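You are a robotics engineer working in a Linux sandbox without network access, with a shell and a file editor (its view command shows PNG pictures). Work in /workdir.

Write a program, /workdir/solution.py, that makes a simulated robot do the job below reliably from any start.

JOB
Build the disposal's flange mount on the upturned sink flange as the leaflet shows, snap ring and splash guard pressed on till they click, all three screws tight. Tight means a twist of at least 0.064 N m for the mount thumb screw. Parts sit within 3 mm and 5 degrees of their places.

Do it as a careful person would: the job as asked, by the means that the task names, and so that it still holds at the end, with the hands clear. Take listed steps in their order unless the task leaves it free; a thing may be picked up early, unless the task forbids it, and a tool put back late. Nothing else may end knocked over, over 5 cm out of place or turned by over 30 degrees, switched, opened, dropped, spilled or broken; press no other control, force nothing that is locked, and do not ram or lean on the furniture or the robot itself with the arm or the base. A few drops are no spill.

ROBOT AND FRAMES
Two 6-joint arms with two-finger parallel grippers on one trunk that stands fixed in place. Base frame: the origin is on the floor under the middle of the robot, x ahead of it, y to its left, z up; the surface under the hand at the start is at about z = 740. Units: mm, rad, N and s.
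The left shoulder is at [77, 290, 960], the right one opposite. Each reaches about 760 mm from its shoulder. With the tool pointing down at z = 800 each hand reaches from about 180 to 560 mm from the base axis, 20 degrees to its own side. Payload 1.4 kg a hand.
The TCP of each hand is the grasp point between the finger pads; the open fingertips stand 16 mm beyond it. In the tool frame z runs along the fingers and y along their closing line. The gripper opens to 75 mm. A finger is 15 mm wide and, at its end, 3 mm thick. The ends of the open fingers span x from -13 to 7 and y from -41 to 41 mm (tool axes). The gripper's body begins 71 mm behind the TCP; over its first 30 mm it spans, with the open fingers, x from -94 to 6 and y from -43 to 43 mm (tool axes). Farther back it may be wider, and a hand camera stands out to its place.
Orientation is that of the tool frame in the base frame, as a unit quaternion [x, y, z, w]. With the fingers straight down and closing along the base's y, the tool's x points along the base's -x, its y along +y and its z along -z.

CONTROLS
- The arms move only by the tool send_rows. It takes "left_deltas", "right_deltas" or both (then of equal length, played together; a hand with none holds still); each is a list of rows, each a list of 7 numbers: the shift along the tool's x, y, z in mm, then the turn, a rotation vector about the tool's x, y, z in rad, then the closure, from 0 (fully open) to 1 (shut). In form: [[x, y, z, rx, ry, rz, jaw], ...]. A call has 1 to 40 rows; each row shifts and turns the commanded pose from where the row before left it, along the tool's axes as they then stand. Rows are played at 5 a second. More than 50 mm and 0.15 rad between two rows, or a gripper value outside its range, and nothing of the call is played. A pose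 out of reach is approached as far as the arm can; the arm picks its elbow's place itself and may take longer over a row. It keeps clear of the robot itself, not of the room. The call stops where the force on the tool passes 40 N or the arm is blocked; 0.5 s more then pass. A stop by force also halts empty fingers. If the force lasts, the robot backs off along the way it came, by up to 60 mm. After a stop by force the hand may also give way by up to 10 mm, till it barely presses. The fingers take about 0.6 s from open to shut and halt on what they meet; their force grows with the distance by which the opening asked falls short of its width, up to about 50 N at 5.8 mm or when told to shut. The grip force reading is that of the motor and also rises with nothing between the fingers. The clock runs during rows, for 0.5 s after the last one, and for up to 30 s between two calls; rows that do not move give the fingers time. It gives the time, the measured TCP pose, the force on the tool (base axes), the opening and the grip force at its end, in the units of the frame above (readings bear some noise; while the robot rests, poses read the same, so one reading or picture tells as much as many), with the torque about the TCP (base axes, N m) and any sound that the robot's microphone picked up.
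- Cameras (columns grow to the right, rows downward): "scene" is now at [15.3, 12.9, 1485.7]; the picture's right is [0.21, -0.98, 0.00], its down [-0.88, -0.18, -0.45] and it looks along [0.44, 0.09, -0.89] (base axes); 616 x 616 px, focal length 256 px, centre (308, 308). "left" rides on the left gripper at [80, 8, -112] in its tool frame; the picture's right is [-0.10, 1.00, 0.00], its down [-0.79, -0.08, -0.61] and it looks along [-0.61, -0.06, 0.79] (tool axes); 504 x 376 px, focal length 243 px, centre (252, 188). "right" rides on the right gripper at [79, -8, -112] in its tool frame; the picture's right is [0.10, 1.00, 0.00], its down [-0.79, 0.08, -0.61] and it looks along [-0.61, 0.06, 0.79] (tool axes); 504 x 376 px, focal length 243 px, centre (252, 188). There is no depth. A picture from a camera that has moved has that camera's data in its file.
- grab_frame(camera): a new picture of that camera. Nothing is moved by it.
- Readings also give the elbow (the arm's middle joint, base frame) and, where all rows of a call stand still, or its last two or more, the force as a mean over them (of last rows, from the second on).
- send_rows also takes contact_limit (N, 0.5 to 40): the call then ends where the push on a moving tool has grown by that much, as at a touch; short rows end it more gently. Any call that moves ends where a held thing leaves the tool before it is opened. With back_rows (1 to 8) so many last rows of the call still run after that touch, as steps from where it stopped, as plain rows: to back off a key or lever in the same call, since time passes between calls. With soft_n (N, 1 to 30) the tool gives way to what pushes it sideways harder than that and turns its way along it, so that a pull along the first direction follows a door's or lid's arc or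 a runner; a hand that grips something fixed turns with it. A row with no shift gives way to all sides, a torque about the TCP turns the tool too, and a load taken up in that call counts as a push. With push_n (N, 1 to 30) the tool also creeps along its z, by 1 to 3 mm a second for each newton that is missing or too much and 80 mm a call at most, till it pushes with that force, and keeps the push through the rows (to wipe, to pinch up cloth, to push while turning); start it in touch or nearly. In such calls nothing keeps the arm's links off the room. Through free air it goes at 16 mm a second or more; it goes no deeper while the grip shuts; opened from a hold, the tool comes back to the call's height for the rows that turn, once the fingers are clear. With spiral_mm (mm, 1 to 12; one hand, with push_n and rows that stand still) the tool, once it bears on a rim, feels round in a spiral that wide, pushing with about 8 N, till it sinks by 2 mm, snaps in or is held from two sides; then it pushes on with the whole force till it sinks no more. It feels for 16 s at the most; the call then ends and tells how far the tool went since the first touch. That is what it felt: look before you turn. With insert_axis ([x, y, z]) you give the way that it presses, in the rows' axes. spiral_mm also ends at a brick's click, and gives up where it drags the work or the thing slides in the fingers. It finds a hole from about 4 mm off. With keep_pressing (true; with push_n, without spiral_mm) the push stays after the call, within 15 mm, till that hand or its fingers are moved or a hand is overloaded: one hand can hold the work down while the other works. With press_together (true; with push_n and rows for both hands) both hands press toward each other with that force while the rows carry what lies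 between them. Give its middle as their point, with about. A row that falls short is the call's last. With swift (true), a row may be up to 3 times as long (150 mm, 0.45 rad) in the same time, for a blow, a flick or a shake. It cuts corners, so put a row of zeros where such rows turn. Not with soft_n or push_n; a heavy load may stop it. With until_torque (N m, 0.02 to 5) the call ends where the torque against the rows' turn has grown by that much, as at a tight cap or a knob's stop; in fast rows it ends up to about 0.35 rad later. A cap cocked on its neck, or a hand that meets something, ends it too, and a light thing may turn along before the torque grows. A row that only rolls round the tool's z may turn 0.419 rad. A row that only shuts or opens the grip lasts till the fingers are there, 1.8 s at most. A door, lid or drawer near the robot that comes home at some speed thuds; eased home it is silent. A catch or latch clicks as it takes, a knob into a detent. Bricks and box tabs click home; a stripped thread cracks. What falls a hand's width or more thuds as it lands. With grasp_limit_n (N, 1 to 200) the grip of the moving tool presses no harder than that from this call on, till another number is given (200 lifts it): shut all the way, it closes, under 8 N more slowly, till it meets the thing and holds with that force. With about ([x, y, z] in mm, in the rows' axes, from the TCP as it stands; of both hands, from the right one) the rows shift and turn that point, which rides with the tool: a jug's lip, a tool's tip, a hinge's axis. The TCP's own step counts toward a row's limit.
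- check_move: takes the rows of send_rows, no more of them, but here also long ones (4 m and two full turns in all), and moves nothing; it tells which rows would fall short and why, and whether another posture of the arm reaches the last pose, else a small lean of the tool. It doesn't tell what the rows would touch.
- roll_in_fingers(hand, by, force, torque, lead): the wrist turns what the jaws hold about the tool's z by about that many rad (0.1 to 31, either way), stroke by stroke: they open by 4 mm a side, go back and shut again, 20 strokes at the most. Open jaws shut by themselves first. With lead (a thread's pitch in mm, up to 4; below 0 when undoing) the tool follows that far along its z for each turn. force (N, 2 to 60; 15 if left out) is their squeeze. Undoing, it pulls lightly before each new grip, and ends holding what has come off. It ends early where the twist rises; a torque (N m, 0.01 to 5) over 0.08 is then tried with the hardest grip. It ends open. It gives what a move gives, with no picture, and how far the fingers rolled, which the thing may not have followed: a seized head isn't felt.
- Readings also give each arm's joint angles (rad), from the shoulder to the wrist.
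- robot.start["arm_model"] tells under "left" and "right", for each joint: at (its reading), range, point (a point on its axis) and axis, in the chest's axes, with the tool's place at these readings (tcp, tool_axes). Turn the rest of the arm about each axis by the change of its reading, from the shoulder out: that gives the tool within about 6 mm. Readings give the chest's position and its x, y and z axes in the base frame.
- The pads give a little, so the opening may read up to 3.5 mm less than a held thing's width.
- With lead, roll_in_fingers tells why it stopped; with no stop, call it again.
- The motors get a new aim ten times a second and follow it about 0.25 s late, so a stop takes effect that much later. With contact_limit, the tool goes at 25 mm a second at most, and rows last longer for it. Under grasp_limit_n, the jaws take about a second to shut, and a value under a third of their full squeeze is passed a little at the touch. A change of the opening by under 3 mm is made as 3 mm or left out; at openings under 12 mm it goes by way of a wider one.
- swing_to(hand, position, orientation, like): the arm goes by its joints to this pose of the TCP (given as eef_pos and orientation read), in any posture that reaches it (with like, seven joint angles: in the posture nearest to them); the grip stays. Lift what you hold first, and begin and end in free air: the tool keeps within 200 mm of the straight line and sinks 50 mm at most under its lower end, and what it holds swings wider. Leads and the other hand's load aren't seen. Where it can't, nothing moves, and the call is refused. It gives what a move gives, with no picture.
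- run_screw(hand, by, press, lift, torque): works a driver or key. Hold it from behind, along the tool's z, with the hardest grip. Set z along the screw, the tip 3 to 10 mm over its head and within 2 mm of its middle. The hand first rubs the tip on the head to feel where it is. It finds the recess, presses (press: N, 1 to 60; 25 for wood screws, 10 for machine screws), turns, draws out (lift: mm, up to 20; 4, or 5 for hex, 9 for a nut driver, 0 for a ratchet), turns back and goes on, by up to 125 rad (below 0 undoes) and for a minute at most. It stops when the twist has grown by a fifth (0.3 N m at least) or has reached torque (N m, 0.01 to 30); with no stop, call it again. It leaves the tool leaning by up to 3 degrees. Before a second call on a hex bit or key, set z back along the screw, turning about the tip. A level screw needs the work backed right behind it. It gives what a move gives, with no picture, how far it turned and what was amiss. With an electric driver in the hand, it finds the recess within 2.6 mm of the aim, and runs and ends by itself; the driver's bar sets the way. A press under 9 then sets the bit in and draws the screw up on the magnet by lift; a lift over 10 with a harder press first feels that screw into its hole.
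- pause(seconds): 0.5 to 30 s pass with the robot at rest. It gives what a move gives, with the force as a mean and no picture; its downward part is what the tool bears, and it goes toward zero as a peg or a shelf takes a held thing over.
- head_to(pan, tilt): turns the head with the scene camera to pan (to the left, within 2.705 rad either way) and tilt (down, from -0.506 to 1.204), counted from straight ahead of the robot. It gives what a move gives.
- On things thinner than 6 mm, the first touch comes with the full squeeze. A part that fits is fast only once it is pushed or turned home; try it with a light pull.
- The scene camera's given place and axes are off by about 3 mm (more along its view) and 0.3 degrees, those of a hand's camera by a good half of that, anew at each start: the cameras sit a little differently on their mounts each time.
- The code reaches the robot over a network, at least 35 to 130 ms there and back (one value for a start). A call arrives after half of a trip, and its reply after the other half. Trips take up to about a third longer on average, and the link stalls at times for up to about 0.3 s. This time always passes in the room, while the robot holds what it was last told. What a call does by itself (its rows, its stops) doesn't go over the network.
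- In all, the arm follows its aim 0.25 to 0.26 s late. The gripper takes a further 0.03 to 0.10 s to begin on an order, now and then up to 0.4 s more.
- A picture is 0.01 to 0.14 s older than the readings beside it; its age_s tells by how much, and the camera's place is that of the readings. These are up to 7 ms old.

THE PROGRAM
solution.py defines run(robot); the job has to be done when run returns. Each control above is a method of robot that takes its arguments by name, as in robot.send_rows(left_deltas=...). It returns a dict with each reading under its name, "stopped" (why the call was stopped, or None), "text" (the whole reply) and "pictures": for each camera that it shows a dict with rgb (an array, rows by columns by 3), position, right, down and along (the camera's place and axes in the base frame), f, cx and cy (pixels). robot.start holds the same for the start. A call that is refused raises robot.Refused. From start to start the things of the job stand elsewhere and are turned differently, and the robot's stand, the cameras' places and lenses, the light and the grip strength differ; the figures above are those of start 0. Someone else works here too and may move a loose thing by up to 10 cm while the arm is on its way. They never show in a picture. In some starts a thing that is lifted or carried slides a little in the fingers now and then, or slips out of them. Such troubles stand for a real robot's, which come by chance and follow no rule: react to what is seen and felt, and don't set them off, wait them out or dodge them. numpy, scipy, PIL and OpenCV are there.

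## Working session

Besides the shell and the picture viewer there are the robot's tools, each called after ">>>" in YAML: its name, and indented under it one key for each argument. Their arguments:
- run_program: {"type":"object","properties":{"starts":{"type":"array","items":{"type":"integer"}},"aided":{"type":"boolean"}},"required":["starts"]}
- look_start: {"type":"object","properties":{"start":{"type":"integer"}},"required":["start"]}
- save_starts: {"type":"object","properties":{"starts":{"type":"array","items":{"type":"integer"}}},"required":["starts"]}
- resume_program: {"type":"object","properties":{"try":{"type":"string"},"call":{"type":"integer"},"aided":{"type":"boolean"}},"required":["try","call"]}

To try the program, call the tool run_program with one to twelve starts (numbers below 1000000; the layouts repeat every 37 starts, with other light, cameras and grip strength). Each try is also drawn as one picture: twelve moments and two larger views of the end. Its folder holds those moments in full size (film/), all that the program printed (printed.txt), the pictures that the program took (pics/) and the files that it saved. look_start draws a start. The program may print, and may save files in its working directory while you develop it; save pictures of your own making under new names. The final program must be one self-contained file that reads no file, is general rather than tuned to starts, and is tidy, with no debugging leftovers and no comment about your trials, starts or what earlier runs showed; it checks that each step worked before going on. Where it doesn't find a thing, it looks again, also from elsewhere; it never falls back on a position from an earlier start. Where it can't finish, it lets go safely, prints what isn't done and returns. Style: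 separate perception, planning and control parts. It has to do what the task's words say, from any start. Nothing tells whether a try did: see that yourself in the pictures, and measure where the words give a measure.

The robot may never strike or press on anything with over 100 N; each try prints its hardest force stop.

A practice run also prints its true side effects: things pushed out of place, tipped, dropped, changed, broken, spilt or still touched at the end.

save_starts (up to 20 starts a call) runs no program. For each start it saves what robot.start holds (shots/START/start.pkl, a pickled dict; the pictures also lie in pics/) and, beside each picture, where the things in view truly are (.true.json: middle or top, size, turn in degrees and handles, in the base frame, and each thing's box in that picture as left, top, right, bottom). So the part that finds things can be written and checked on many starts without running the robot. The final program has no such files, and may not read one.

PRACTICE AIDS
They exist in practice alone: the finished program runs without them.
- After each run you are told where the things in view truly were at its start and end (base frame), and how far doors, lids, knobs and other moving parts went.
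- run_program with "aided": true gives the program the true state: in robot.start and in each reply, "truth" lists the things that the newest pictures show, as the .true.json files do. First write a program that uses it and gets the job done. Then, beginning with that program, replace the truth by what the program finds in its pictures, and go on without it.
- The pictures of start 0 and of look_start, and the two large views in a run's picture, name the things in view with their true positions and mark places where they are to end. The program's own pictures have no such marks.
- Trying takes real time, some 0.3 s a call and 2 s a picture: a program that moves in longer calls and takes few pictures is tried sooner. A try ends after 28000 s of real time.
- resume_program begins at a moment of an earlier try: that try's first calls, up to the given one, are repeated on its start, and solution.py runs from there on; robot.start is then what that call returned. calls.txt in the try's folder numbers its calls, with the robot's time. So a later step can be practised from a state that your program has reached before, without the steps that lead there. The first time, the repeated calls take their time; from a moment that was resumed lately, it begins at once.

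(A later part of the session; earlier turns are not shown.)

>>> run_program:
  starts: [222,228,227,234,235,236,249,250,251,252,253,254]
  aided: true

```text
start 222: the program ran to its end; ended at 1718 s after 1013 calls; force stops 0; side effects: none; picture: runs/059_start222/film.png
truly, at the start (base frame, mm): upturned sink flange middle [357.0, 88.0, 777.0], turned 88.0 degrees; fiber gasket middle [331.0, 406.0, 760.0], turned -179.0 degrees; backup ring middle [518.0, 377.0, 750.0], turned 134.0 degrees; mounting ring middle [458.0, -165.0, 752.0], turned -93.0 degrees; snap ring middle [252.0, -92.0, 759.0], turned -2.0 degrees; mount thumb screw middle [240.0, -270.0, 773.0], turned -93.0 degrees; mount thumb screw middle [290.0, -272.0, 773.0], turned -93.0 degrees; mount thumb screw middle [340.0, -275.0, 773.0], turned -93.0 degrees; splash guard middle [405.0, -276.0, 754.0], turned -93.0 degrees; mounting ring tray middle [368.0, -201.0, 751.0], turned -93.0 degrees; backup ring tray middle [420.0, 359.0, 746.0], turned -99.0 degrees; flange mount leaflet middle [691.0, -158.0, 873.0], turned -94.0 degrees
truly, at the end (base frame, mm): upturned sink flange middle [357.0, 88.0, 777.0], turned 88.0 degrees; fiber gasket middle [359.0, 96.0, 782.0], turned 87.0 degrees; backup ring middle [358.0, 89.0, 783.0], turned 50.0 degrees; mounting ring middle [351.0, 90.0, 788.0], turned 87.0 degrees; snap ring middle [357.0, 89.0, 804.0], turned 88.0 degrees; mount thumb screw middle [300.0, 93.0, 807.0], turned 119.0 degrees; mount thumb screw middle [383.0, 38.0, 807.0], turned -66.0 degrees; mount thumb screw middle [389.0, 137.0, 807.0], turned -33.0 degrees; splash guard middle [357.0, 88.0, 817.0], turned 133.0 degrees; backup ring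 tray middle [421.0, 359.0, 746.0], turned -99.0 degrees; mounting ring tray middle [368.0, -201.0, 751.0], turned -93.0 degrees

start 228: the program ran to its end; ended at 1790 s after 1088 calls; force stops 0; side effects: none; picture: runs/059_start228/film.png
truly, at the start (base frame, mm): upturned sink flange middle [460.0, 88.0, 777.0], turned -92.0 degrees; fiber gasket middle [373.0, 348.0, 760.0], turned 4.0 degrees; backup ring middle [546.0, 396.0, 750.0], turned -100.0 degrees; mounting ring middle [510.0, -177.0, 752.0], turned -91.0 degrees; snap ring middle [277.0, -112.0, 757.0], turned -77.0 degrees; mount thumb screw middle [294.0, -287.0, 773.0], turned -91.0 degrees; mount thumb screw middle [344.0, -288.0, 773.0], turned -91.0 degrees; mount thumb screw middle [394.0, -289.0, 773.0], turned -91.0 degrees; splash guard middle [459.0, -289.0, 754.0], turned -91.0 degrees; mounting ring tray middle [420.0, -215.0, 751.0], turned -91.0 degrees; backup ring tray middle [459.0, 359.0, 746.0], turned -93.0 degrees
truly, at the end (base frame, mm): upturned sink flange middle [429.0, 73.0, 777.0], turned -97.0 degrees; fiber gasket middle [428.0, 64.0, 782.0], turned -98.0 degrees; backup ring middle [429.0, 73.0, 783.0], turned -111.0 degrees; mounting ring middle [425.0, 78.0, 788.0], turned 23.0 degrees; snap ring middle [429.0, 72.0, 804.0], turned -98.0 degrees; mount thumb screw middle [485.0, 65.0, 807.0], turned 113.0 degrees; mount thumb screw middle [406.0, 124.0, 807.0], turned -111.0 degrees; mount thumb screw middle [394.0, 26.0, 807.0], turned -5.0 degrees; splash guard middle [429.0, 73.0, 817.0], turned 172.0 degrees; mounting ring tray middle [420.0, -215.0, 751.0], turned -91.0 degrees; backup ring tray middle [459.0, 359.0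, 746.0], turned -93.0 degrees

start 227: the program ran to its end; ended at 1502 s after 893 calls; force stops 0; side effects: none; picture: runs/059_start227/film.png
truly, at the start (base frame, mm): upturned sink flange middle [489.0, -24.0, 777.0], turned -83.0 degrees; fiber gasket middle [387.0, 193.0, 759.0], turned -73.0 degrees; backup ring middle [585.0, 311.0, 750.0], turned 108.0 degrees; mounting ring middle [578.0, -277.0, 752.0], turned -95.0 degrees; snap ring middle [332.0, -276.0, 759.0], turned 143.0 degrees; mount thumb screw middle [356.0, -373.0, 773.0], turned -95.0 degrees; mount thumb screw middle [405.0, -377.0, 773.0], turned -95.0 degrees; mount thumb screw middle [455.0, -381.0, 773.0], turned -95.0 degrees; splash guard middle [520.0, -385.0, 754.0], turned -95.0 degrees; mounting ring tray middle [487.0, -309.0, 751.0], turned -95.0 degrees; backup ring tray middle [528.0, 267.0, 746.0], turned -85.0 degrees
truly, at the end (base frame, mm): upturned sink flange middle [415.0, -51.0, 777.0], turned -83.0 degrees; fiber gasket middle [415.0, -59.0, 782.0], turned -84.0 degrees; backup ring middle [414.0, -51.0, 783.0], turned 55.0 degrees; mounting ring middle [411.0, -56.0, 788.0], turned 155.0 degrees; snap ring middle [415.0, -52.0, 804.0], turned -83.0 degrees; mount thumb screw middle [382.0, -4.0, 807.0], turned 170.0 degrees; mount thumb screw middle [471.0, -46.0, 807.0], turned -91.0 degrees; mount thumb screw middle [390.0, -102.0, 807.0], turned -119.0 degrees; splash guard middle [415.0, -51.0, 817.0], turned -38.0 degrees; mounting ring tray middle [487.0, -309.0, 751.0], turned -95.0 degrees; backup ring tray middle [528.0, 267.0, 746.0], turned -85.0 degrees

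start 234: the program ran to its end; ended at 1831 s after 1038 calls; force stops 0; side effects: none; picture: runs/059_start234/film.png
truly, at the start (base frame, mm): upturned sink flange middle [465.0, 19.0, 777.0], turned -83.0 degrees; fiber gasket middle [341.0, 238.0, 760.0], turned -87.0 degrees; backup ring middle [519.0, 287.0, 750.0], turned -76.0 degrees; mounting ring middle [517.0, -249.0, 752.0], turned -90.0 degrees; snap ring middle [381.0, -235.0, 758.0], turned -20.0 degrees; mount thumb screw middle [303.0, -364.0, 773.0], turned -90.0 degrees; mount thumb screw middle [353.0, -364.0, 773.0], turned -90.0 degrees; mount thumb screw middle [403.0, -364.0, 773.0], turned -90.0 degrees; splash guard middle [468.0, -362.0, 754.0], turned -90.0 degrees; mounting ring tray middle [428.0, -289.0, 751.0], turned -90.0 degrees; backup ring tray middle [435.0, 318.0, 746.0], turned -92.0 degrees; flange mount leaflet middle [744.0, -221.0, 873.0], turned -89.0 degrees
truly, at the end (base frame, mm): upturned sink flange middle [433.0, 46.0, 777.0], turned -81.0 degrees; fiber gasket middle [435.0, 38.0, 782.0], turned -81.0 degrees; backup ring middle [433.0, 46.0, 783.0], turned -59.0 degrees; mounting ring middle [429.0, 52.0, 788.0], turned 38.0 degrees; snap ring middle [433.0, 45.0, 804.0], turned -81.0 degrees; mount thumb screw middle [490.0, 54.0, 807.0], turned 173.0 degrees; mount thumb screw middle [412.0, -6.0, 807.0], turned 87.0 degrees; mount thumb screw middle [398.0, 91.0, 807.0], turned 11.0 degrees; splash guard middle [433.0, 46.0, 817.0], turned 55.0 degrees; backup ring tray middle [436.0, 318.0, 746.0], turned -92.0 degrees; mounting ring tray middle [428.0, -289.0, 751.0], turned -90.0 degrees
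Trying again to put on the fiber gasket: the sink flange is no longer where it was.

start 235: the program ran to its end; ended at 1944 s after 1117 calls; force stops 0; side effects: none; picture: runs/059_start235/film.png
truly, at the start (base frame, mm): upturned sink flange middle [526.0, 34.0, 777.0], turned -86.0 degrees; fiber gasket middle [413.0, 302.0, 760.0], turned -78.0 degrees; backup ring middle [612.0, 329.0, 750.0], turned -134.0 degrees; mounting ring middle [629.0, -228.0, 752.0], turned -93.0 degrees; snap ring middle [497.0, -170.0, 759.0], turned 153.0 degrees; mount thumb screw middle [411.0, -333.0, 773.0], turned -93.0 degrees; mount thumb screw middle [461.0, -335.0, 773.0], turned -93.0 degrees; mount thumb screw middle [511.0, -338.0, 773.0], turned -93.0 degrees; splash guard middle [576.0, -339.0, 754.0], turned -93.0 degrees; backup ring tray middle [530.0, 312.0, 746.0], turned -92.0 degrees; mounting ring tray middle [539.0, -264.0, 751.0], turned -93.0 degrees
truly, at the end (base frame, mm): upturned sink flange middle [464.0, 53.0, 777.0], turned -90.0 degrees; fiber gasket middle [464.0, 44.0, 782.0], turned -90.0 degrees; backup ring middle [464.0, 53.0, 783.0], turned 140.0 degrees; mounting ring middle [472.0, 53.0, 788.0], turned -90.0 degrees; snap ring middle [464.0, 52.0, 804.0], turned -90.0 degrees; mount thumb screw middle [436.0, 4.0, 807.0], turned 47.0 degrees; mount thumb screw middle [522.0, 52.0, 807.0], turned 179.0 degrees; mount thumb screw middle [437.0, 102.0, 807.0], turned -59.0 degrees; splash guard middle [464.0, 53.0, 817.0], turned 1.0 degrees; backup ring tray middle [530.0, 312.0, 746.0], turned -92.0 degrees; mounting ring tray middle [539.0, -264.0, 751.0], turned -93.0 degrees

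start 236: the program ran to its end; ended at 1634 s after 969 calls; force stops 0; side effects: none; picture: runs/059_start236/film.png
truly, at the start (base frame, mm): upturned sink flange middle [484.0, 56.0, 777.0], turned -94.0 degrees; fiber gasket middle [360.0, 385.0, 760.0], turned -14.0 degrees; backup ring middle [557.0, 365.0, 750.0], turned -19.0 degrees; mounting ring middle [563.0, -219.0, 752.0], turned -92.0 degrees; snap ring middle [319.0, -140.0, 755.0], turned 151.0 degrees; mount thumb screw middle [345.0, -326.0, 773.0], turned -92.0 degrees; mount thumb screw middle [395.0, -328.0, 773.0], turned -92.0 degrees; mount thumb screw middle [445.0, -330.0, 773.0], turned -92.0 degrees; splash guard middle [510.0, -330.0, 754.0], turned -92.0 degrees; mounting ring tray middle [473.0, -256.0, 751.0], turned -92.0 degrees; backup ring tray middle [467.0, 318.0, 746.0], turned -85.0 degrees
truly, at the end (base frame, mm): upturned sink flange middle [433.0, 55.0, 777.0], turned -93.0 degrees; fiber gasket middle [434.0, 47.0, 782.0], turned -93.0 degrees; backup ring middle [434.0, 55.0, 783.0], turned -88.0 degrees; mounting ring middle [430.0, 61.0, 788.0], turned 27.0 degrees; snap ring middle [433.0, 55.0, 804.0], turned -94.0 degrees; mount thumb screw middle [490.0, 51.0, 807.0], turned 135.0 degrees; mount thumb screw middle [407.0, 105.0, 807.0], turned -89.0 degrees; mount thumb screw middle [401.0, 7.0, 807.0], turned 27.0 degrees; splash guard middle [433.0, 55.0, 817.0], turned 40.0 degrees; backup ring tray middle [467.0, 318.0, 746.0], turned -85.0 degrees; mounting ring tray middle [473.0, -256.0, 751.0], turned -92.0 degrees

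start 249: the program ran to its end; ended at 2093 s after 1241 calls; force stops 0; side effects: none; picture: runs/059_start249/film.png
truly, at the start (base frame, mm): upturned sink flange middle [413.0, 91.0, 777.0], turned -86.0 degrees; fiber gasket middle [326.0, 456.0, 760.0], turned -66.0 degrees; backup ring middle [492.0, 358.0, 750.0], turned -94.0 degrees; mounting ring middle [457.0, -204.0, 752.0], turned -94.0 degrees; snap ring middle [275.0, -211.0, 756.0], turned 10.0 degrees; mount thumb screw middle [236.0, -304.0, 773.0], turned -94.0 degrees; mount thumb screw middle [286.0, -308.0, 773.0], turned -94.0 degrees; mount thumb screw middle [336.0, -311.0, 773.0], turned -94.0 degrees; splash guard middle [401.0, -313.0, 754.0], turned -94.0 degrees; mounting ring tray middle [366.0, -238.0, 751.0], turned -94.0 degrees; backup ring tray middle [418.0, 363.0, 746.0], turned -94.0 degrees; flange mount leaflet middle [716.0, -146.0, 873.0], turned -87.0 degrees
truly, at the end (base frame, mm): upturned sink flange middle [413.0, 91.0, 777.0], turned -86.0 degrees; fiber gasket middle [414.0, 84.0, 782.0], turned -84.0 degrees; backup ring middle [413.0, 91.0, 783.0], turned -169.0 degrees; mounting ring middle [410.0, 84.0, 788.0], turned 154.0 degrees; snap ring middle [414.0, 90.0, 804.0], turned -85.0 degrees; mount thumb screw middle [380.0, 137.0, 807.0], turned 138.0 degrees; mount thumb screw middle [469.0, 95.0, 807.0], turned -162.0 degrees; mount thumb screw middle [388.0, 39.0, 807.0], turned 77.0 degrees; splash guard middle [413.0, 91.0, 817.0], turned 95.0 degrees; mounting ring tray middle [366.0, -238.0, 751.0], turned -94.0 degrees; backup ring tray middle [418.0, 363.0, 746.0], turned -94.0 degrees
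Trying again to put on the backup ring: the backup ring is no longer where it was.
Trying again to press on the snap ring: the right hand lost its load.

start 250: the program ran to its end; ended at 1855 s after 1062 calls; force stops 0; side effects: none; picture: runs/059_start250/film.png
truly, at the start (base frame, mm): upturned sink flange middle [465.0, 97.0, 777.0], turned -86.0 degrees; fiber gasket middle [351.0, 341.0, 760.0], turned -93.0 degrees; backup ring middle [563.0, 403.0, 750.0], turned 49.0 degrees; mounting ring middle [565.0, -155.0, 752.0], turned -92.0 degrees; snap ring middle [320.0, -114.0, 759.0], turned -159.0 degrees; mount thumb screw middle [347.0, -261.0, 773.0], turned -92.0 degrees; mount thumb screw middle [397.0, -263.0, 773.0], turned -92.0 degrees; mount thumb screw middle [447.0, -266.0, 773.0], turned -92.0 degrees; splash guard middle [512.0, -266.0, 754.0], turned -92.0 degrees; mounting ring tray middle [475.0, -192.0, 751.0], turned -92.0 degrees; backup ring tray middle [473.0, 361.0, 746.0], turned -93.0 degrees
truly, at the end (base frame, mm): upturned sink flange middle [432.0, 73.0, 777.0], turned -87.0 degrees; fiber gasket middle [433.0, 64.0, 782.0], turned -87.0 degrees; backup ring middle [432.0, 73.0, 783.0], turned 6.0 degrees; mounting ring middle [428.0, 66.0, 788.0], turned 154.0 degrees; snap ring middle [432.0, 72.0, 804.0], turned -87.0 degrees; mount thumb screw middle [488.0, 76.0, 807.0], turned 171.0 degrees; mount thumb screw middle [399.0, 120.0, 807.0], turned -53.0 degrees; mount thumb screw middle [405.0, 21.0, 807.0], turned 66.0 degrees; splash guard middle [432.0, 73.0, 817.0], turned 48.0 degrees; backup ring tray middle [473.0, 361.0, 746.0], turned -93.0 degrees; mounting ring tray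 middle [475.0, -192.0, 751.0], turned -92.0 degrees
Trying again to put on the mounting ring: the right hand lost its load.
Trying again to tighten screw 1: a thumb screw's head is not between the fingers.

start 251: the program ran to its end; ended at 1493 s after 909 calls; force stops 0; side effects: none; picture: runs/059_start251/film.png
truly, at the start (base frame, mm): upturned sink flange middle [317.0, 77.0, 777.0], turned 81.0 degrees; fiber gasket middle [294.0, 376.0, 760.0], turned 123.0 degrees; backup ring middle [464.0, 344.0, 750.0], turned -94.0 degrees; mounting ring middle [469.0, -166.0, 752.0], turned -91.0 degrees; snap ring middle [232.0, -185.0, 759.0], turned -97.0 degrees; mount thumb screw middle [254.0, -277.0, 773.0], turned -91.0 degrees; mount thumb screw middle [304.0, -278.0, 773.0], turned -91.0 degrees; mount thumb screw middle [354.0, -279.0, 773.0], turned -91.0 degrees; splash guard middle [419.0, -278.0, 754.0], turned -91.0 degrees; mounting ring tray middle [380.0, -204.0, 751.0], turned -91.0 degrees; backup ring tray middle [389.0, 349.0, 746.0], turned -94.0 degrees; flange mount leaflet middle [752.0, -160.0, 873.0], turned -103.0 degrees
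truly, at the end (base frame, mm): upturned sink flange middle [318.0, 77.0, 777.0], turned 81.0 degrees; fiber gasket middle [319.0, 84.0, 782.0], turned 81.0 degrees; backup ring middle [318.0, 77.0, 783.0], turned 103.0 degrees; mounting ring middle [321.0, 72.0, 788.0], turned -158.0 degrees; snap ring middle [318.0, 78.0, 804.0], turned 81.0 degrees; mount thumb screw middle [262.0, 86.0, 807.0], turned -126.0 degrees; mount thumb screw middle [354.0, 122.0, 807.0], turned -40.0 degrees; mount thumb screw middle [339.0, 25.0, 807.0], turned 25.0 degrees; splash guard middle [318.0, 77.0, 817.0], turned 81.0 degrees; backup ring tray middle [389.0, 349.0, 746.0], turned -94.0 degrees; mounting ring tray middle [380.0, -204.0, 751.0], turned -91.0 degrees

start 252: the program ran to its end; ended at 1606 s after 969 calls; force stops 0; side effects: none; picture: runs/059_start252/film.png
truly, at the start (base frame, mm): upturned sink flange middle [377.0, 92.0, 777.0], turned -15.0 degrees; fiber gasket middle [334.0, 358.0, 760.0], turned 99.0 degrees; backup ring middle [550.0, 404.0, 750.0], turned 165.0 degrees; mounting ring middle [482.0, -130.0, 752.0], turned -177.0 degrees; snap ring middle [276.0, -117.0, 759.0], turned 35.0 degrees; mount thumb screw middle [282.0, -268.0, 773.0], turned -90.0 degrees; mount thumb screw middle [332.0, -268.0, 773.0], turned -90.0 degrees; mount thumb screw middle [382.0, -268.0, 773.0], turned -90.0 degrees; splash guard middle [447.0, -266.0, 754.0], turned -90.0 degrees; mounting ring tray middle [407.0, -193.0, 751.0], turned -90.0 degrees; backup ring tray middle [460.0, 367.0, 746.0], turned -88.0 degrees
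truly, at the end (base frame, mm): upturned sink flange middle [377.0, 92.0, 777.0], turned -15.0 degrees; fiber gasket middle [386.0, 89.0, 782.0], turned -16.0 degrees; backup ring middle [378.0, 92.0, 783.0], turned 12.0 degrees; mounting ring middle [380.0, 98.0, 788.0], turned -14.0 degrees; snap ring middle [378.0, 92.0, 804.0], turned -15.0 degrees; mount thumb screw middle [419.0, 52.0, 807.0], turned -14.0 degrees; mount thumb screw middle [392.0, 147.0, 807.0], turned 23.0 degrees; mount thumb screw middle [324.0, 76.0, 807.0], turned 152.0 degrees; splash guard middle [377.0, 92.0, 817.0], turned -105.0 degrees; backup ring tray middle [460.0, 367.0, 746.0], turned -88.0 degrees; mounting ring tray middle [407.0, -193.0, 751.0], turned -90.0 degrees

start 253: the program ran to its end; ended at 1644 s after 1001 calls; force stops 0; side effects: none; picture: runs/059_start253/film.png
truly, at the start (base frame, mm): upturned sink flange middle [465.0, 90.0, 777.0], turned 100.0 degrees; fiber gasket middle [329.0, 430.0, 759.0], turned 24.0 degrees; backup ring middle [513.0, 349.0, 750.0], turned -90.0 degrees; mounting ring middle [516.0, -153.0, 752.0], turned -17.0 degrees; snap ring middle [269.0, -140.0, 758.0], turned 171.0 degrees; mount thumb screw middle [303.0, -303.0, 773.0], turned -85.0 degrees; mount thumb screw middle [353.0, -299.0, 773.0], turned -85.0 degrees; mount thumb screw middle [403.0, -294.0, 773.0], turned -85.0 degrees; splash guard middle [467.0, -287.0, 754.0], turned -85.0 degrees; mounting ring tray middle [421.0, -217.0, 751.0], turned -85.0 degrees; backup ring tray middle [438.0, 350.0, 746.0], turned -90.0 degrees
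truly, at the end (base frame, mm): upturned sink flange middle [421.0, 60.0, 777.0], turned 100.0 degrees; fiber gasket middle [420.0, 67.0, 782.0], turned 101.0 degrees; backup ring middle [422.0, 61.0, 783.0], turned -120.0 degrees; mounting ring middle [415.0, 58.0, 788.0], turned 101.0 degrees; snap ring middle [421.0, 61.0, 804.0], turned 101.0 degrees; mount thumb screw middle [459.0, 16.0, 807.0], turned -129.0 degrees; mount thumb screw middle [440.0, 113.0, 807.0], turned -9.0 degrees; mount thumb screw middle [366.0, 48.0, 807.0], turned 113.0 degrees; splash guard middle [421.0, 60.0, 817.0], turned -34.0 degrees; backup ring tray middle [438.0, 350.0, 746.0], turned -90.0 degrees; mounting ring tray middle [421.0, -217.0, 751.0], turned -85.0 degrees

start 254: the program ran to its end; ended at 1606 s after 947 calls; force stops 0; side effects: none; picture: runs/059_start254/film.png
truly, at the start (base frame, mm): upturned sink flange middle [460.0, 30.0, 777.0], turned -90.0 degrees; fiber gasket middle [318.0, 390.0, 760.0], turned 49.0 degrees; backup ring middle [517.0, 316.0, 750.0], turned -93.0 degrees; mounting ring middle [510.0, -208.0, 752.0], turned -89.0 degrees; snap ring middle [262.0, -119.0, 754.0], turned -36.0 degrees; mount thumb screw middle [298.0, -327.0, 773.0], turned -89.0 degrees; mount thumb screw middle [348.0, -326.0, 773.0], turned -89.0 degrees; mount thumb screw middle [398.0, -325.0, 773.0], turned -89.0 degrees; splash guard middle [463.0, -322.0, 754.0], turned -89.0 degrees; mounting ring tray middle [422.0, -250.0, 751.0], turned -89.0 degrees; backup ring tray middle [442.0, 320.0, 746.0], turned -93.0 degrees; flange mount leaflet middle [761.0, -209.0, 873.0], turned -75.0 degrees
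truly, at the end (base frame, mm): upturned sink flange middle [424.0, 53.0, 777.0], turned -86.0 degrees; fiber gasket middle [425.0, 45.0, 782.0], turned -85.0 degrees; backup ring middle [425.0, 54.0, 783.0], turned -125.0 degrees; mounting ring middle [421.0, 59.0, 788.0], turned 34.0 degrees; snap ring middle [424.0, 53.0, 804.0], turned -86.0 degrees; mount thumb screw middle [482.0, 57.0, 807.0], turned 111.0 degrees; mount thumb screw middle [400.0, 3.0, 807.0], turned 23.0 degrees; mount thumb screw middle [393.0, 101.0, 807.0], turned 35.0 degrees; splash guard middle [424.0, 53.0, 817.0], turned 94.0 degrees; mounting ring tray middle [422.0, -250.0, 751.0], turned -89.0 degrees; backup ring tray middle [442.0, 320.0, 746.0], turned -93.0 degrees
```

```bash
cd /workdir && cat final.sh && ./final.sh && cp solution.py dev/final_060.py && wc solution.py && awk 'length>120' solution.py | wc -l && grep -n -i -E "LOG|# dev|truth|open\(|pickle|TODO|start [0-9]" solution.py | head -20; python3 -m py_compile solution.py && echo ok; python3 -m pyflakes solution.py 2>&1 | head
```

```text
#!/bin/sh
# final build: no development lines
cd /workdir; cat src/[a-y]_*.py | grep -v '# dev$' | sed 's/^\( *\)# final: /\1/' > ${1:-solution.py}
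python3 -m py_compile ${1:-solution.py} && echo built final
built final
  2265  13212 109990 solution.py
0
111:    Bleed tells by how many pixels blur moves an edge of colour toward its darker side, per log of the contrast.
435:        distance -= bleed * np.log(flanks[:, 0] / flanks[:, 1])
ok
python3.13: No module named pyflakes
```

>>> run_program:
  starts: [300,301,302,303,304,305,306,307,308,309,310,311]

```text
start 300: the program ran to its end; ended at 1608 s after 921 calls; force stops 0; side effects: none; picture: runs/060_start300/film.png
truly, at the start (base frame, mm): upturned sink flange middle [331.0, 98.0, 777.0], turned 88.0 degrees; fiber gasket middle [276.0, 384.0, 759.0], turned 102.0 degrees; backup ring middle [506.0, 404.0, 750.0], turned -171.0 degrees; mounting ring middle [466.0, -202.0, 752.0], turned -93.0 degrees; snap ring middle [325.0, -150.0, 759.0], turned 74.0 degrees; mount thumb screw middle [297.0, -310.0, 773.0], turned -93.0 degrees; mount thumb screw middle [347.0, -312.0, 773.0], turned -93.0 degrees; splash guard middle [412.0, -313.0, 754.0], turned -93.0 degrees; mounting ring tray middle [375.0, -238.0, 751.0], turned -93.0 degrees; backup ring tray middle [419.0, 370.0, 746.0], turned -86.0 degrees; flange mount leaflet middle [753.0, -149.0, 873.0], turned -93.0 degrees
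truly, at the end (base frame, mm): upturned sink flange middle [331.0, 98.0, 777.0], turned 88.0 degrees; fiber gasket middle [331.0, 106.0, 782.0], turned 88.0 degrees; backup ring middle [332.0, 99.0, 783.0], turned 126.0 degrees; mounting ring middle [324.0, 98.0, 788.0], turned 88.0 degrees; snap ring middle [331.0, 99.0, 804.0], turned 88.0 degrees; mount thumb screw middle [361.0, 146.0, 807.0], turned -32.0 degrees; mount thumb screw middle [274.0, 100.0, 807.0], turned -77.0 degrees; mount thumb screw middle [357.0, 47.0, 807.0], turned 41.0 degrees; splash guard middle [331.0, 98.0, 817.0], turned 178.0 degrees; mounting ring tray middle [375.0, -238.0, 751.0], turned -93.0 degrees; backup ring tray middle [420.0, 370.0, 746.0], turned -86.0 degrees
Trying again to put on the mounting ring: the right hand lost its load.

start 301: the program ran to its end; ended at 1621 s after 1015 calls; force stops 0; side effects: none; picture: runs/060_start301/film.png
truly, at the start (base frame, mm): upturned sink flange middle [489.0, -24.0, 777.0], turned -83.0 degrees; fiber gasket middle [387.0, 193.0, 759.0], turned -73.0 degrees; backup ring middle [585.0, 311.0, 750.0], turned 108.0 degrees; mounting ring middle [578.0, -277.0, 752.0], turned -95.0 degrees; snap ring middle [332.0, -276.0, 759.0], turned 143.0 degrees; mount thumb screw middle [356.0, -373.0, 773.0], turned -95.0 degrees; mount thumb screw middle [405.0, -377.0, 773.0], turned -95.0 degrees; mount thumb screw middle [455.0, -381.0, 773.0], turned -95.0 degrees; splash guard middle [520.0, -385.0, 754.0], turned -95.0 degrees; mounting ring tray middle [487.0, -309.0, 751.0], turned -95.0 degrees; backup ring tray middle [528.0, 267.0, 746.0], turned -85.0 degrees
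truly, at the end (base frame, mm): upturned sink flange middle [412.0, -52.0, 777.0], turned -83.0 degrees; fiber gasket middle [413.0, -59.0, 782.0], turned -83.0 degrees; backup ring middle [413.0, -51.0, 783.0], turned 53.0 degrees; mounting ring middle [410.0, -58.0, 788.0], turned 157.0 degrees; snap ring middle [412.0, -52.0, 804.0], turned -84.0 degrees; mount thumb screw middle [378.0, -6.0, 807.0], turned 168.0 degrees; mount thumb screw middle [470.0, -45.0, 807.0], turned 2.0 degrees; mount thumb screw middle [391.0, -104.0, 807.0], turned 61.0 degrees; splash guard middle [412.0, -52.0, 817.0], turned -39.0 degrees; mounting ring tray middle [487.0, -309.0, 751.0], turned -95.0 degrees; backup ring tray middle [528.0, 267.0, 746.0], turned -85.0 degrees

start 302: the program ran to its end; ended at 1619 s after 995 calls; force stops 0; side effects: none; picture: runs/060_start302/film.png
truly, at the start (base frame, mm): upturned sink flange middle [460.0, 88.0, 777.0], turned -93.0 degrees; fiber gasket middle [373.0, 348.0, 760.0], turned 4.0 degrees; backup ring middle [546.0, 396.0, 750.0], turned -100.0 degrees; mounting ring middle [510.0, -177.0, 752.0], turned -91.0 degrees; snap ring middle [277.0, -113.0, 757.0], turned -77.0 degrees; mount thumb screw middle [294.0, -287.0, 773.0], turned -91.0 degrees; mount thumb screw middle [344.0, -288.0, 773.0], turned -91.0 degrees; mount thumb screw middle [394.0, -289.0, 773.0], turned -91.0 degrees; splash guard middle [459.0, -289.0, 754.0], turned -91.0 degrees; mounting ring tray middle [420.0, -215.0, 751.0], turned -91.0 degrees; backup ring tray middle [459.0, 359.0, 746.0], turned -93.0 degrees
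truly, at the end (base frame, mm): upturned sink flange middle [427.0, 73.0, 777.0], turned -96.0 degrees; fiber gasket middle [426.0, 64.0, 782.0], turned -96.0 degrees; backup ring middle [428.0, 72.0, 783.0], turned -140.0 degrees; mounting ring middle [423.0, 78.0, 788.0], turned 24.0 degrees; snap ring middle [427.0, 72.0, 804.0], turned -96.0 degrees; mount thumb screw middle [483.0, 66.0, 807.0], turned 116.0 degrees; mount thumb screw middle [403.0, 124.0, 807.0], turned -102.0 degrees; mount thumb screw middle [393.0, 26.0, 807.0], turned 14.0 degrees; splash guard middle [427.0, 73.0, 817.0], turned 85.0 degrees; mounting ring tray middle [420.0, -215.0, 751.0], turned -91.0 degrees; backup ring tray middle [459.0, 359.0, 746.0], turned -93.0 degrees

start 303: the program ran to its end; ended at 1525 s after 904 calls; force stops 0; side effects: none; picture: runs/060_start303/film.png
truly, at the start (base frame, mm): upturned sink flange middle [368.0, 29.0, 777.0], turned -78.0 degrees; fiber gasket middle [227.0, 335.0, 760.0], turned 81.0 degrees; backup ring middle [439.0, 296.0, 750.0], turned -92.0 degrees; mounting ring middle [462.0, -207.0, 752.0], turned -89.0 degrees; snap ring middle [329.0, -178.0, 756.0], turned 177.0 degrees; mount thumb screw middle [252.0, -327.0, 773.0], turned -89.0 degrees; mount thumb screw middle [302.0, -326.0, 773.0], turned -89.0 degrees; mount thumb screw middle [352.0, -324.0, 773.0], turned -89.0 degrees; splash guard middle [416.0, -321.0, 754.0], turned -89.0 degrees; mounting ring tray middle [375.0, -249.0, 751.0], turned -89.0 degrees; backup ring tray middle [364.0, 298.0, 746.0], turned -92.0 degrees
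truly, at the end (base frame, mm): upturned sink flange middle [368.0, 29.0, 777.0], turned -78.0 degrees; fiber gasket middle [370.0, 21.0, 782.0], turned -78.0 degrees; backup ring middle [368.0, 29.0, 783.0], turned 38.0 degrees; mounting ring middle [375.0, 30.0, 788.0], turned -77.0 degrees; snap ring middle [368.0, 28.0, 804.0], turned -78.0 degrees; mount thumb screw middle [330.0, 71.0, 807.0], turned -163.0 degrees; mount thumb screw middle [424.0, 41.0, 807.0], turned 0.0 degrees; mount thumb screw middle [352.0, -26.0, 807.0], turned -84.0 degrees; splash guard middle [368.0, 29.0, 817.0], turned 103.0 degrees; backup ring tray middle [364.0, 298.0, 746.0], turned -92.0 degrees; mounting ring tray middle [375.0, -249.0, 751.0], turned -89.0 degrees

start 304: the program ran to its end; ended at 1693 s after 1001 calls; force stops 0; side effects: none; picture: runs/060_start304/film.png
truly, at the start (base frame, mm): upturned sink flange middle [497.0, 111.0, 777.0], turned 0.0 degrees; fiber gasket middle [358.0, 436.0, 759.0], turned 175.0 degrees; backup ring middle [575.0, 332.0, 750.0], turned 78.0 degrees; mounting ring middle [558.0, -139.0, 752.0], turned 5.0 degrees; snap ring middle [335.0, -128.0, 759.0], turned -69.0 degrees; mount thumb screw middle [339.0, -253.0, 773.0], turned -97.0 degrees; mount thumb screw middle [389.0, -260.0, 773.0], turned -97.0 degrees; mount thumb screw middle [439.0, -266.0, 773.0], turned -97.0 degrees; splash guard middle [503.0, -272.0, 754.0], turned -97.0 degrees; mounting ring tray middle [473.0, -194.0, 751.0], turned -97.0 degrees; backup ring tray middle [484.0, 368.0, 746.0], turned -94.0 degrees
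truly, at the end (base frame, mm): upturned sink flange middle [431.0, 65.0, 777.0], turned -3.0 degrees; fiber gasket middle [440.0, 64.0, 782.0], turned -4.0 degrees; backup ring middle [431.0, 66.0, 783.0], turned 71.0 degrees; mounting ring middle [426.0, 62.0, 788.0], turned 117.0 degrees; snap ring middle [432.0, 65.0, 804.0], turned -4.0 degrees; mount thumb screw middle [480.0, 34.0, 807.0], turned -22.0 degrees; mount thumb screw middle [434.0, 122.0, 807.0], turned -114.0 degrees; mount thumb screw middle [381.0, 39.0, 807.0], turned 23.0 degrees; splash guard middle [431.0, 65.0, 817.0], turned 42.0 degrees; backup ring tray middle [484.0, 368.0, 746.0], turned -94.0 degrees; mounting ring tray middle [473.0, -194.0, 751.0], turned -97.0 degrees
Trying again to press on the snap ring: the snap ring did not click.

start 305: the program ran to its end; ended at 1718 s after 1006 calls; force stops 0; side effects: none; picture: runs/060_start305/film.png
truly, at the start (base frame, mm): upturned sink flange middle [421.0, 85.0, 777.0], turned -65.0 degrees; fiber gasket middle [375.0, 335.0, 758.0], turned 162.0 degrees; backup ring middle [576.0, 401.0, 750.0], turned -73.0 degrees; mounting ring middle [550.0, -164.0, 752.0], turned -87.0 degrees; snap ring middle [367.0, -138.0, 759.0], turned 86.0 degrees; mount thumb screw middle [344.0, -292.0, 773.0], turned -87.0 degrees; mount thumb screw middle [394.0, -289.0, 773.0], turned -87.0 degrees; mount thumb screw middle [443.0, -286.0, 773.0], turned -87.0 degrees; splash guard middle [508.0, -280.0, 754.0], turned -87.0 degrees; mounting ring tray middle [464.0, -210.0, 751.0], turned -87.0 degrees; backup ring tray middle [495.0, 369.0, 746.0], turned -89.0 degrees
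truly, at the end (base frame, mm): upturned sink flange middle [421.0, 85.0, 777.0], turned -65.0 degrees; fiber gasket middle [425.0, 77.0, 782.0], turned -65.0 degrees; backup ring middle [422.0, 85.0, 783.0], turned 155.0 degrees; mounting ring middle [417.0, 89.0, 788.0], turned 53.0 degrees; snap ring middle [422.0, 84.0, 804.0], turned -65.0 degrees; mount thumb screw middle [475.0, 108.0, 807.0], turned 178.0 degrees; mount thumb screw middle [416.0, 29.0, 807.0], turned 72.0 degrees; mount thumb screw middle [377.0, 119.0, 807.0], turned -18.0 degrees; splash guard middle [421.0, 85.0, 817.0], turned 69.0 degrees; backup ring tray middle [495.0, 369.0, 746.0], turned -89.0 degrees; mounting ring tray middle [464.0, -210.0, 751.0], turned -87.0 degrees

start 306: the program ran to its end; ended at 1825 s after 1082 calls; force stops 0; side effects: none; picture: runs/060_start306/film.png
truly, at the start (base frame, mm): upturned sink flange middle [543.0, 88.0, 777.0], turned -104.0 degrees; fiber gasket middle [451.0, 364.0, 760.0], turned -31.0 degrees; backup ring middle [647.0, 369.0, 750.0], turned 152.0 degrees; mounting ring middle [612.0, -190.0, 752.0], turned -93.0 degrees; snap ring middle [367.0, -122.0, 756.0], turned -175.0 degrees; mount thumb screw middle [392.0, -293.0, 773.0], turned -93.0 degrees; mount thumb screw middle [442.0, -296.0, 773.0], turned -93.0 degrees; mount thumb screw middle [492.0, -299.0, 773.0], turned -93.0 degrees; splash guard middle [557.0, -300.0, 754.0], turned -93.0 degrees; mounting ring tray middle [521.0, -225.0, 751.0], turned -93.0 degrees; backup ring tray middle [557.0, 353.0, 746.0], turned -89.0 degrees
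truly, at the end (base frame, mm): upturned sink flange middle [467.0, 87.0, 777.0], turned -107.0 degrees; fiber gasket middle [465.0, 78.0, 782.0], turned -107.0 degrees; backup ring middle [467.0, 87.0, 783.0], turned 41.0 degrees; mounting ring middle [464.0, 93.0, 788.0], turned 15.0 degrees; snap ring middle [466.0, 86.0, 804.0], turned -106.0 degrees; mount thumb screw middle [521.0, 71.0, 807.0], turned 138.0 degrees; mount thumb screw middle [451.0, 141.0, 807.0], turned -100.0 degrees; mount thumb screw middle [425.0, 46.0, 807.0], turned 2.0 degrees; splash guard middle [467.0, 87.0, 817.0], turned -17.0 degrees; mounting ring tray middle [521.0, -225.0, 751.0], turned -93.0 degrees; backup ring tray middle [557.0, 353.0, 746.0], turned -89.0 degrees
Trying again to press on the splash guard: the splash guard is no longer where it was.

start 307: the program ran to its end; ended at 1601 s after 943 calls; force stops 0; side effects: none; picture: runs/060_start307/film.png
truly, at the start (base frame, mm): upturned sink flange middle [419.0, 36.0, 777.0], turned 177.0 degrees; fiber gasket middle [366.0, 274.0, 760.0], turned -134.0 degrees; backup ring middle [578.0, 341.0, 750.0], turned -179.0 degrees; mounting ring middle [576.0, -241.0, 752.0], turned -92.0 degrees; snap ring middle [416.0, -177.0, 759.0], turned -113.0 degrees; mount thumb screw middle [359.0, -350.0, 773.0], turned -92.0 degrees; mount thumb screw middle [409.0, -352.0, 773.0], turned -92.0 degrees; mount thumb screw middle [459.0, -353.0, 773.0], turned -92.0 degrees; splash guard middle [524.0, -353.0, 754.0], turned -92.0 degrees; mounting ring tray middle [486.0, -279.0, 751.0], turned -92.0 degrees; backup ring tray middle [485.0, 308.0, 746.0], turned -97.0 degrees
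truly, at the end (base frame, mm): upturned sink flange middle [420.0, 36.0, 777.0], turned 177.0 degrees; fiber gasket middle [412.0, 35.0, 782.0], turned 178.0 degrees; backup ring middle [420.0, 36.0, 783.0], turned 140.0 degrees; mounting ring middle [415.0, 40.0, 788.0], turned 59.0 degrees; snap ring middle [419.0, 36.0, 804.0], turned 177.0 degrees; mount thumb screw middle [470.0, 64.0, 807.0], turned 134.0 degrees; mount thumb screw middle [419.0, -21.0, 807.0], turned 60.0 degrees; mount thumb screw middle [372.0, 66.0, 807.0], turned 59.0 degrees; splash guard middle [420.0, 36.0, 817.0], turned -47.0 degrees; backup ring tray middle [485.0, 308.0, 746.0], turned -97.0 degrees; mounting ring tray middle [486.0, -279.0, 751.0], turned -92.0 degrees
Trying again to press on the splash guard: the splash guard is no longer where it was.

start 308: the program ran to its end; ended at 1652 s after 948 calls; force stops 0; side effects: none; picture: runs/060_start308/film.png
truly, at the start (base frame, mm): upturned sink flange middle [465.0, 19.0, 777.0], turned -83.0 degrees; fiber gasket middle [341.0, 238.0, 760.0], turned -87.0 degrees; backup ring middle [519.0, 287.0, 750.0], turned -76.0 degrees; mounting ring middle [517.0, -249.0, 752.0], turned -90.0 degrees; snap ring middle [381.0, -235.0, 758.0], turned -20.0 degrees; mount thumb screw middle [303.0, -364.0, 773.0], turned -90.0 degrees; mount thumb screw middle [353.0, -364.0, 773.0], turned -90.0 degrees; mount thumb screw middle [403.0, -364.0, 773.0], turned -90.0 degrees; splash guard middle [468.0, -362.0, 754.0], turned -90.0 degrees; mounting ring tray middle [428.0, -289.0, 751.0], turned -90.0 degrees; backup ring tray middle [435.0, 318.0, 746.0], turned -92.0 degrees; flange mount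 leaflet middle [744.0, -221.0, 873.0], turned -89.0 degrees
truly, at the end (base frame, mm): upturned sink flange middle [425.0, 44.0, 777.0], turned -83.0 degrees; fiber gasket middle [426.0, 36.0, 782.0], turned -84.0 degrees; backup ring middle [425.0, 44.0, 783.0], turned -119.0 degrees; mounting ring middle [420.0, 49.0, 788.0], turned 37.0 degrees; snap ring middle [425.0, 43.0, 804.0], turned -83.0 degrees; mount thumb screw middle [481.0, 50.0, 807.0], turned 174.0 degrees; mount thumb screw middle [390.0, 89.0, 807.0], turned -52.0 degrees; mount thumb screw middle [402.0, -9.0, 807.0], turned 54.0 degrees; splash guard middle [425.0, 44.0, 817.0], turned 96.0 degrees; backup ring tray middle [435.0, 318.0, 746.0], turned -92.0 degrees; mounting ring tray middle [428.0, -289.0, 751.0], turned -90.0 degrees

start 309: the program ran to its end; ended at 1740 s after 1139 calls; force stops 0; side effects: none; picture: runs/060_start309/film.png
truly, at the start (base frame, mm): upturned sink flange middle [526.0, 33.0, 777.0], turned -86.0 degrees; fiber gasket middle [413.0, 302.0, 760.0], turned -79.0 degrees; backup ring middle [613.0, 328.0, 750.0], turned -134.0 degrees; mounting ring middle [629.0, -228.0, 752.0], turned -93.0 degrees; snap ring middle [497.0, -171.0, 759.0], turned 153.0 degrees; mount thumb screw middle [411.0, -333.0, 773.0], turned -93.0 degrees; mount thumb screw middle [461.0, -336.0, 773.0], turned -93.0 degrees; mount thumb screw middle [511.0, -338.0, 773.0], turned -93.0 degrees; splash guard middle [576.0, -339.0, 754.0], turned -93.0 degrees; mounting ring tray middle [539.0, -264.0, 751.0], turned -93.0 degrees
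truly, at the end (base frame, mm): upturned sink flange middle [459.0, 56.0, 777.0], turned -90.0 degrees; fiber gasket middle [459.0, 47.0, 782.0], turned -91.0 degrees; backup ring middle [459.0, 56.0, 783.0], turned 176.0 degrees; mounting ring middle [455.0, 61.0, 788.0], turned 30.0 degrees; snap ring middle [459.0, 55.0, 804.0], turned -91.0 degrees; mount thumb screw middle [515.0, 55.0, 807.0], turned 177.0 degrees; mount thumb screw middle [429.0, 104.0, 807.0], turned -60.0 degrees; mount thumb screw middle [430.0, 5.0, 807.0], turned 28.0 degrees; splash guard middle [459.0, 56.0, 817.0], turned 1.0 degrees; backup ring tray middle [530.0, 312.0, 746.0], turned -93.0 degrees; mounting ring tray middle [539.0, -264.0, 751.0], turned -93.0 degrees

start 310: the program ran to its end; ended at 1783 s after 1067 calls; force stops 0; side effects: none; picture: runs/060_start310/film.png
truly, at the start (base frame, mm): upturned sink flange middle [484.0, 56.0, 777.0], turned -94.0 degrees; fiber gasket middle [360.0, 385.0, 760.0], turned -14.0 degrees; backup ring middle [557.0, 365.0, 750.0], turned -19.0 degrees; mounting ring middle [563.0, -219.0, 752.0], turned -92.0 degrees; snap ring middle [319.0, -140.0, 755.0], turned 151.0 degrees; mount thumb screw middle [345.0, -326.0, 773.0], turned -92.0 degrees; mount thumb screw middle [395.0, -328.0, 773.0], turned -92.0 degrees; mount thumb screw middle [445.0, -330.0, 773.0], turned -92.0 degrees; splash guard middle [510.0, -331.0, 754.0], turned -92.0 degrees; mounting ring tray middle [473.0, -256.0, 751.0], turned -92.0 degrees; backup ring tray middle [467.0, 317.0, 746.0], turned -85.0 degrees
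truly, at the end (base frame, mm): upturned sink flange middle [425.0, 52.0, 777.0], turned -90.0 degrees; fiber gasket middle [425.0, 43.0, 782.0], turned -89.0 degrees; backup ring middle [424.0, 52.0, 783.0], turned 7.0 degrees; mounting ring middle [420.0, 45.0, 788.0], turned 150.0 degrees; snap ring middle [425.0, 51.0, 804.0], turned -90.0 degrees; mount thumb screw middle [395.0, 100.0, 807.0], turned -123.0 degrees; mount thumb screw middle [481.0, 51.0, 807.0], turned 154.0 degrees; mount thumb screw middle [395.0, 2.0, 807.0], turned 44.0 degrees; splash guard middle [425.0, 52.0, 817.0], turned 45.0 degrees; backup ring tray middle [467.0, 317.0, 746.0], turned -85.0 degrees; mounting ring tray middle [473.0, -256.0, 751.0], turned -92.0 degrees
Trying again to put on the fiber gasket: the sink flange is no longer where it was.

start 311: the program ran to its end; ended at 1826 s after 1131 calls; force stops 0; side effects: none; picture: runs/060_start311/film.png
truly, at the start (base frame, mm): upturned sink flange middle [423.0, 87.0, 777.0], turned 92.0 degrees; fiber gasket middle [316.0, 293.0, 760.0], turned -36.0 degrees; backup ring middle [523.0, 362.0, 750.0], turned -89.0 degrees; mounting ring middle [512.0, -152.0, 752.0], turned -39.0 degrees; snap ring middle [280.0, -186.0, 758.0], turned 78.0 degrees; mount thumb screw middle [305.0, -280.0, 773.0], turned -95.0 degrees; mount thumb screw middle [355.0, -285.0, 773.0], turned -95.0 degrees; mount thumb screw middle [405.0, -290.0, 773.0], turned -95.0 degrees; splash guard middle [470.0, -294.0, 754.0], turned -95.0 degrees; mounting ring tray middle [437.0, -217.0, 751.0], turned -95.0 degrees; backup ring tray middle [448.0, 360.0, 746.0], turned -89.0 degrees
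truly, at the end (base frame, mm): upturned sink flange middle [423.0, 87.0, 777.0], turned 92.0 degrees; fiber gasket middle [424.0, 95.0, 782.0], turned 91.0 degrees; backup ring middle [424.0, 88.0, 783.0], turned -122.0 degrees; mounting ring middle [417.0, 86.0, 788.0], turned 91.0 degrees; snap ring middle [423.0, 88.0, 804.0], turned 92.0 degrees; mount thumb screw middle [452.0, 37.0, 807.0], turned 174.0 degrees; mount thumb screw middle [451.0, 136.0, 807.0], turned -121.0 degrees; mount thumb screw middle [366.0, 86.0, 807.0], turned 0.0 degrees; splash guard middle [423.0, 87.0, 817.0], turned -179.0 degrees; backup ring tray middle [448.0, 360.0, 746.0], turned -89.0 degrees; mounting ring tray middle [437.0, -217.0, 751.0], turned -95.0 degrees
Trying again to put on the mounting ring: the mounting ring would not go on.
```

```bash
cd /workdir && for d in runs/060_start*; do echo "== $d"; cat $d/printed.txt; done; ls runs/060_start300; cmp solution.py dev/final_060.py && echo same
```

```text
== runs/060_start300
Trying again to put on the mounting ring: the right hand lost its load.
== runs/060_start301
== runs/060_start302
== runs/060_start303
== runs/060_start304
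Trying again to press on the snap ring: the snap ring did not click.
== runs/060_start305
== runs/060_start306
Trying again to press on the splash guard: the splash guard is no longer where it was.
== runs/060_start307
Trying again to press on the splash guard: the splash guard is no longer where it was.
== runs/060_start308
== runs/060_start309
== runs/060_start310
Trying again to put on the fiber gasket: the sink flange is no longer where it was.
== runs/060_start311
Trying again to put on the mounting ring: the mounting ring would not go on.
calls.txt
film
film.png
pics
printed.txt
solution.py
same
```

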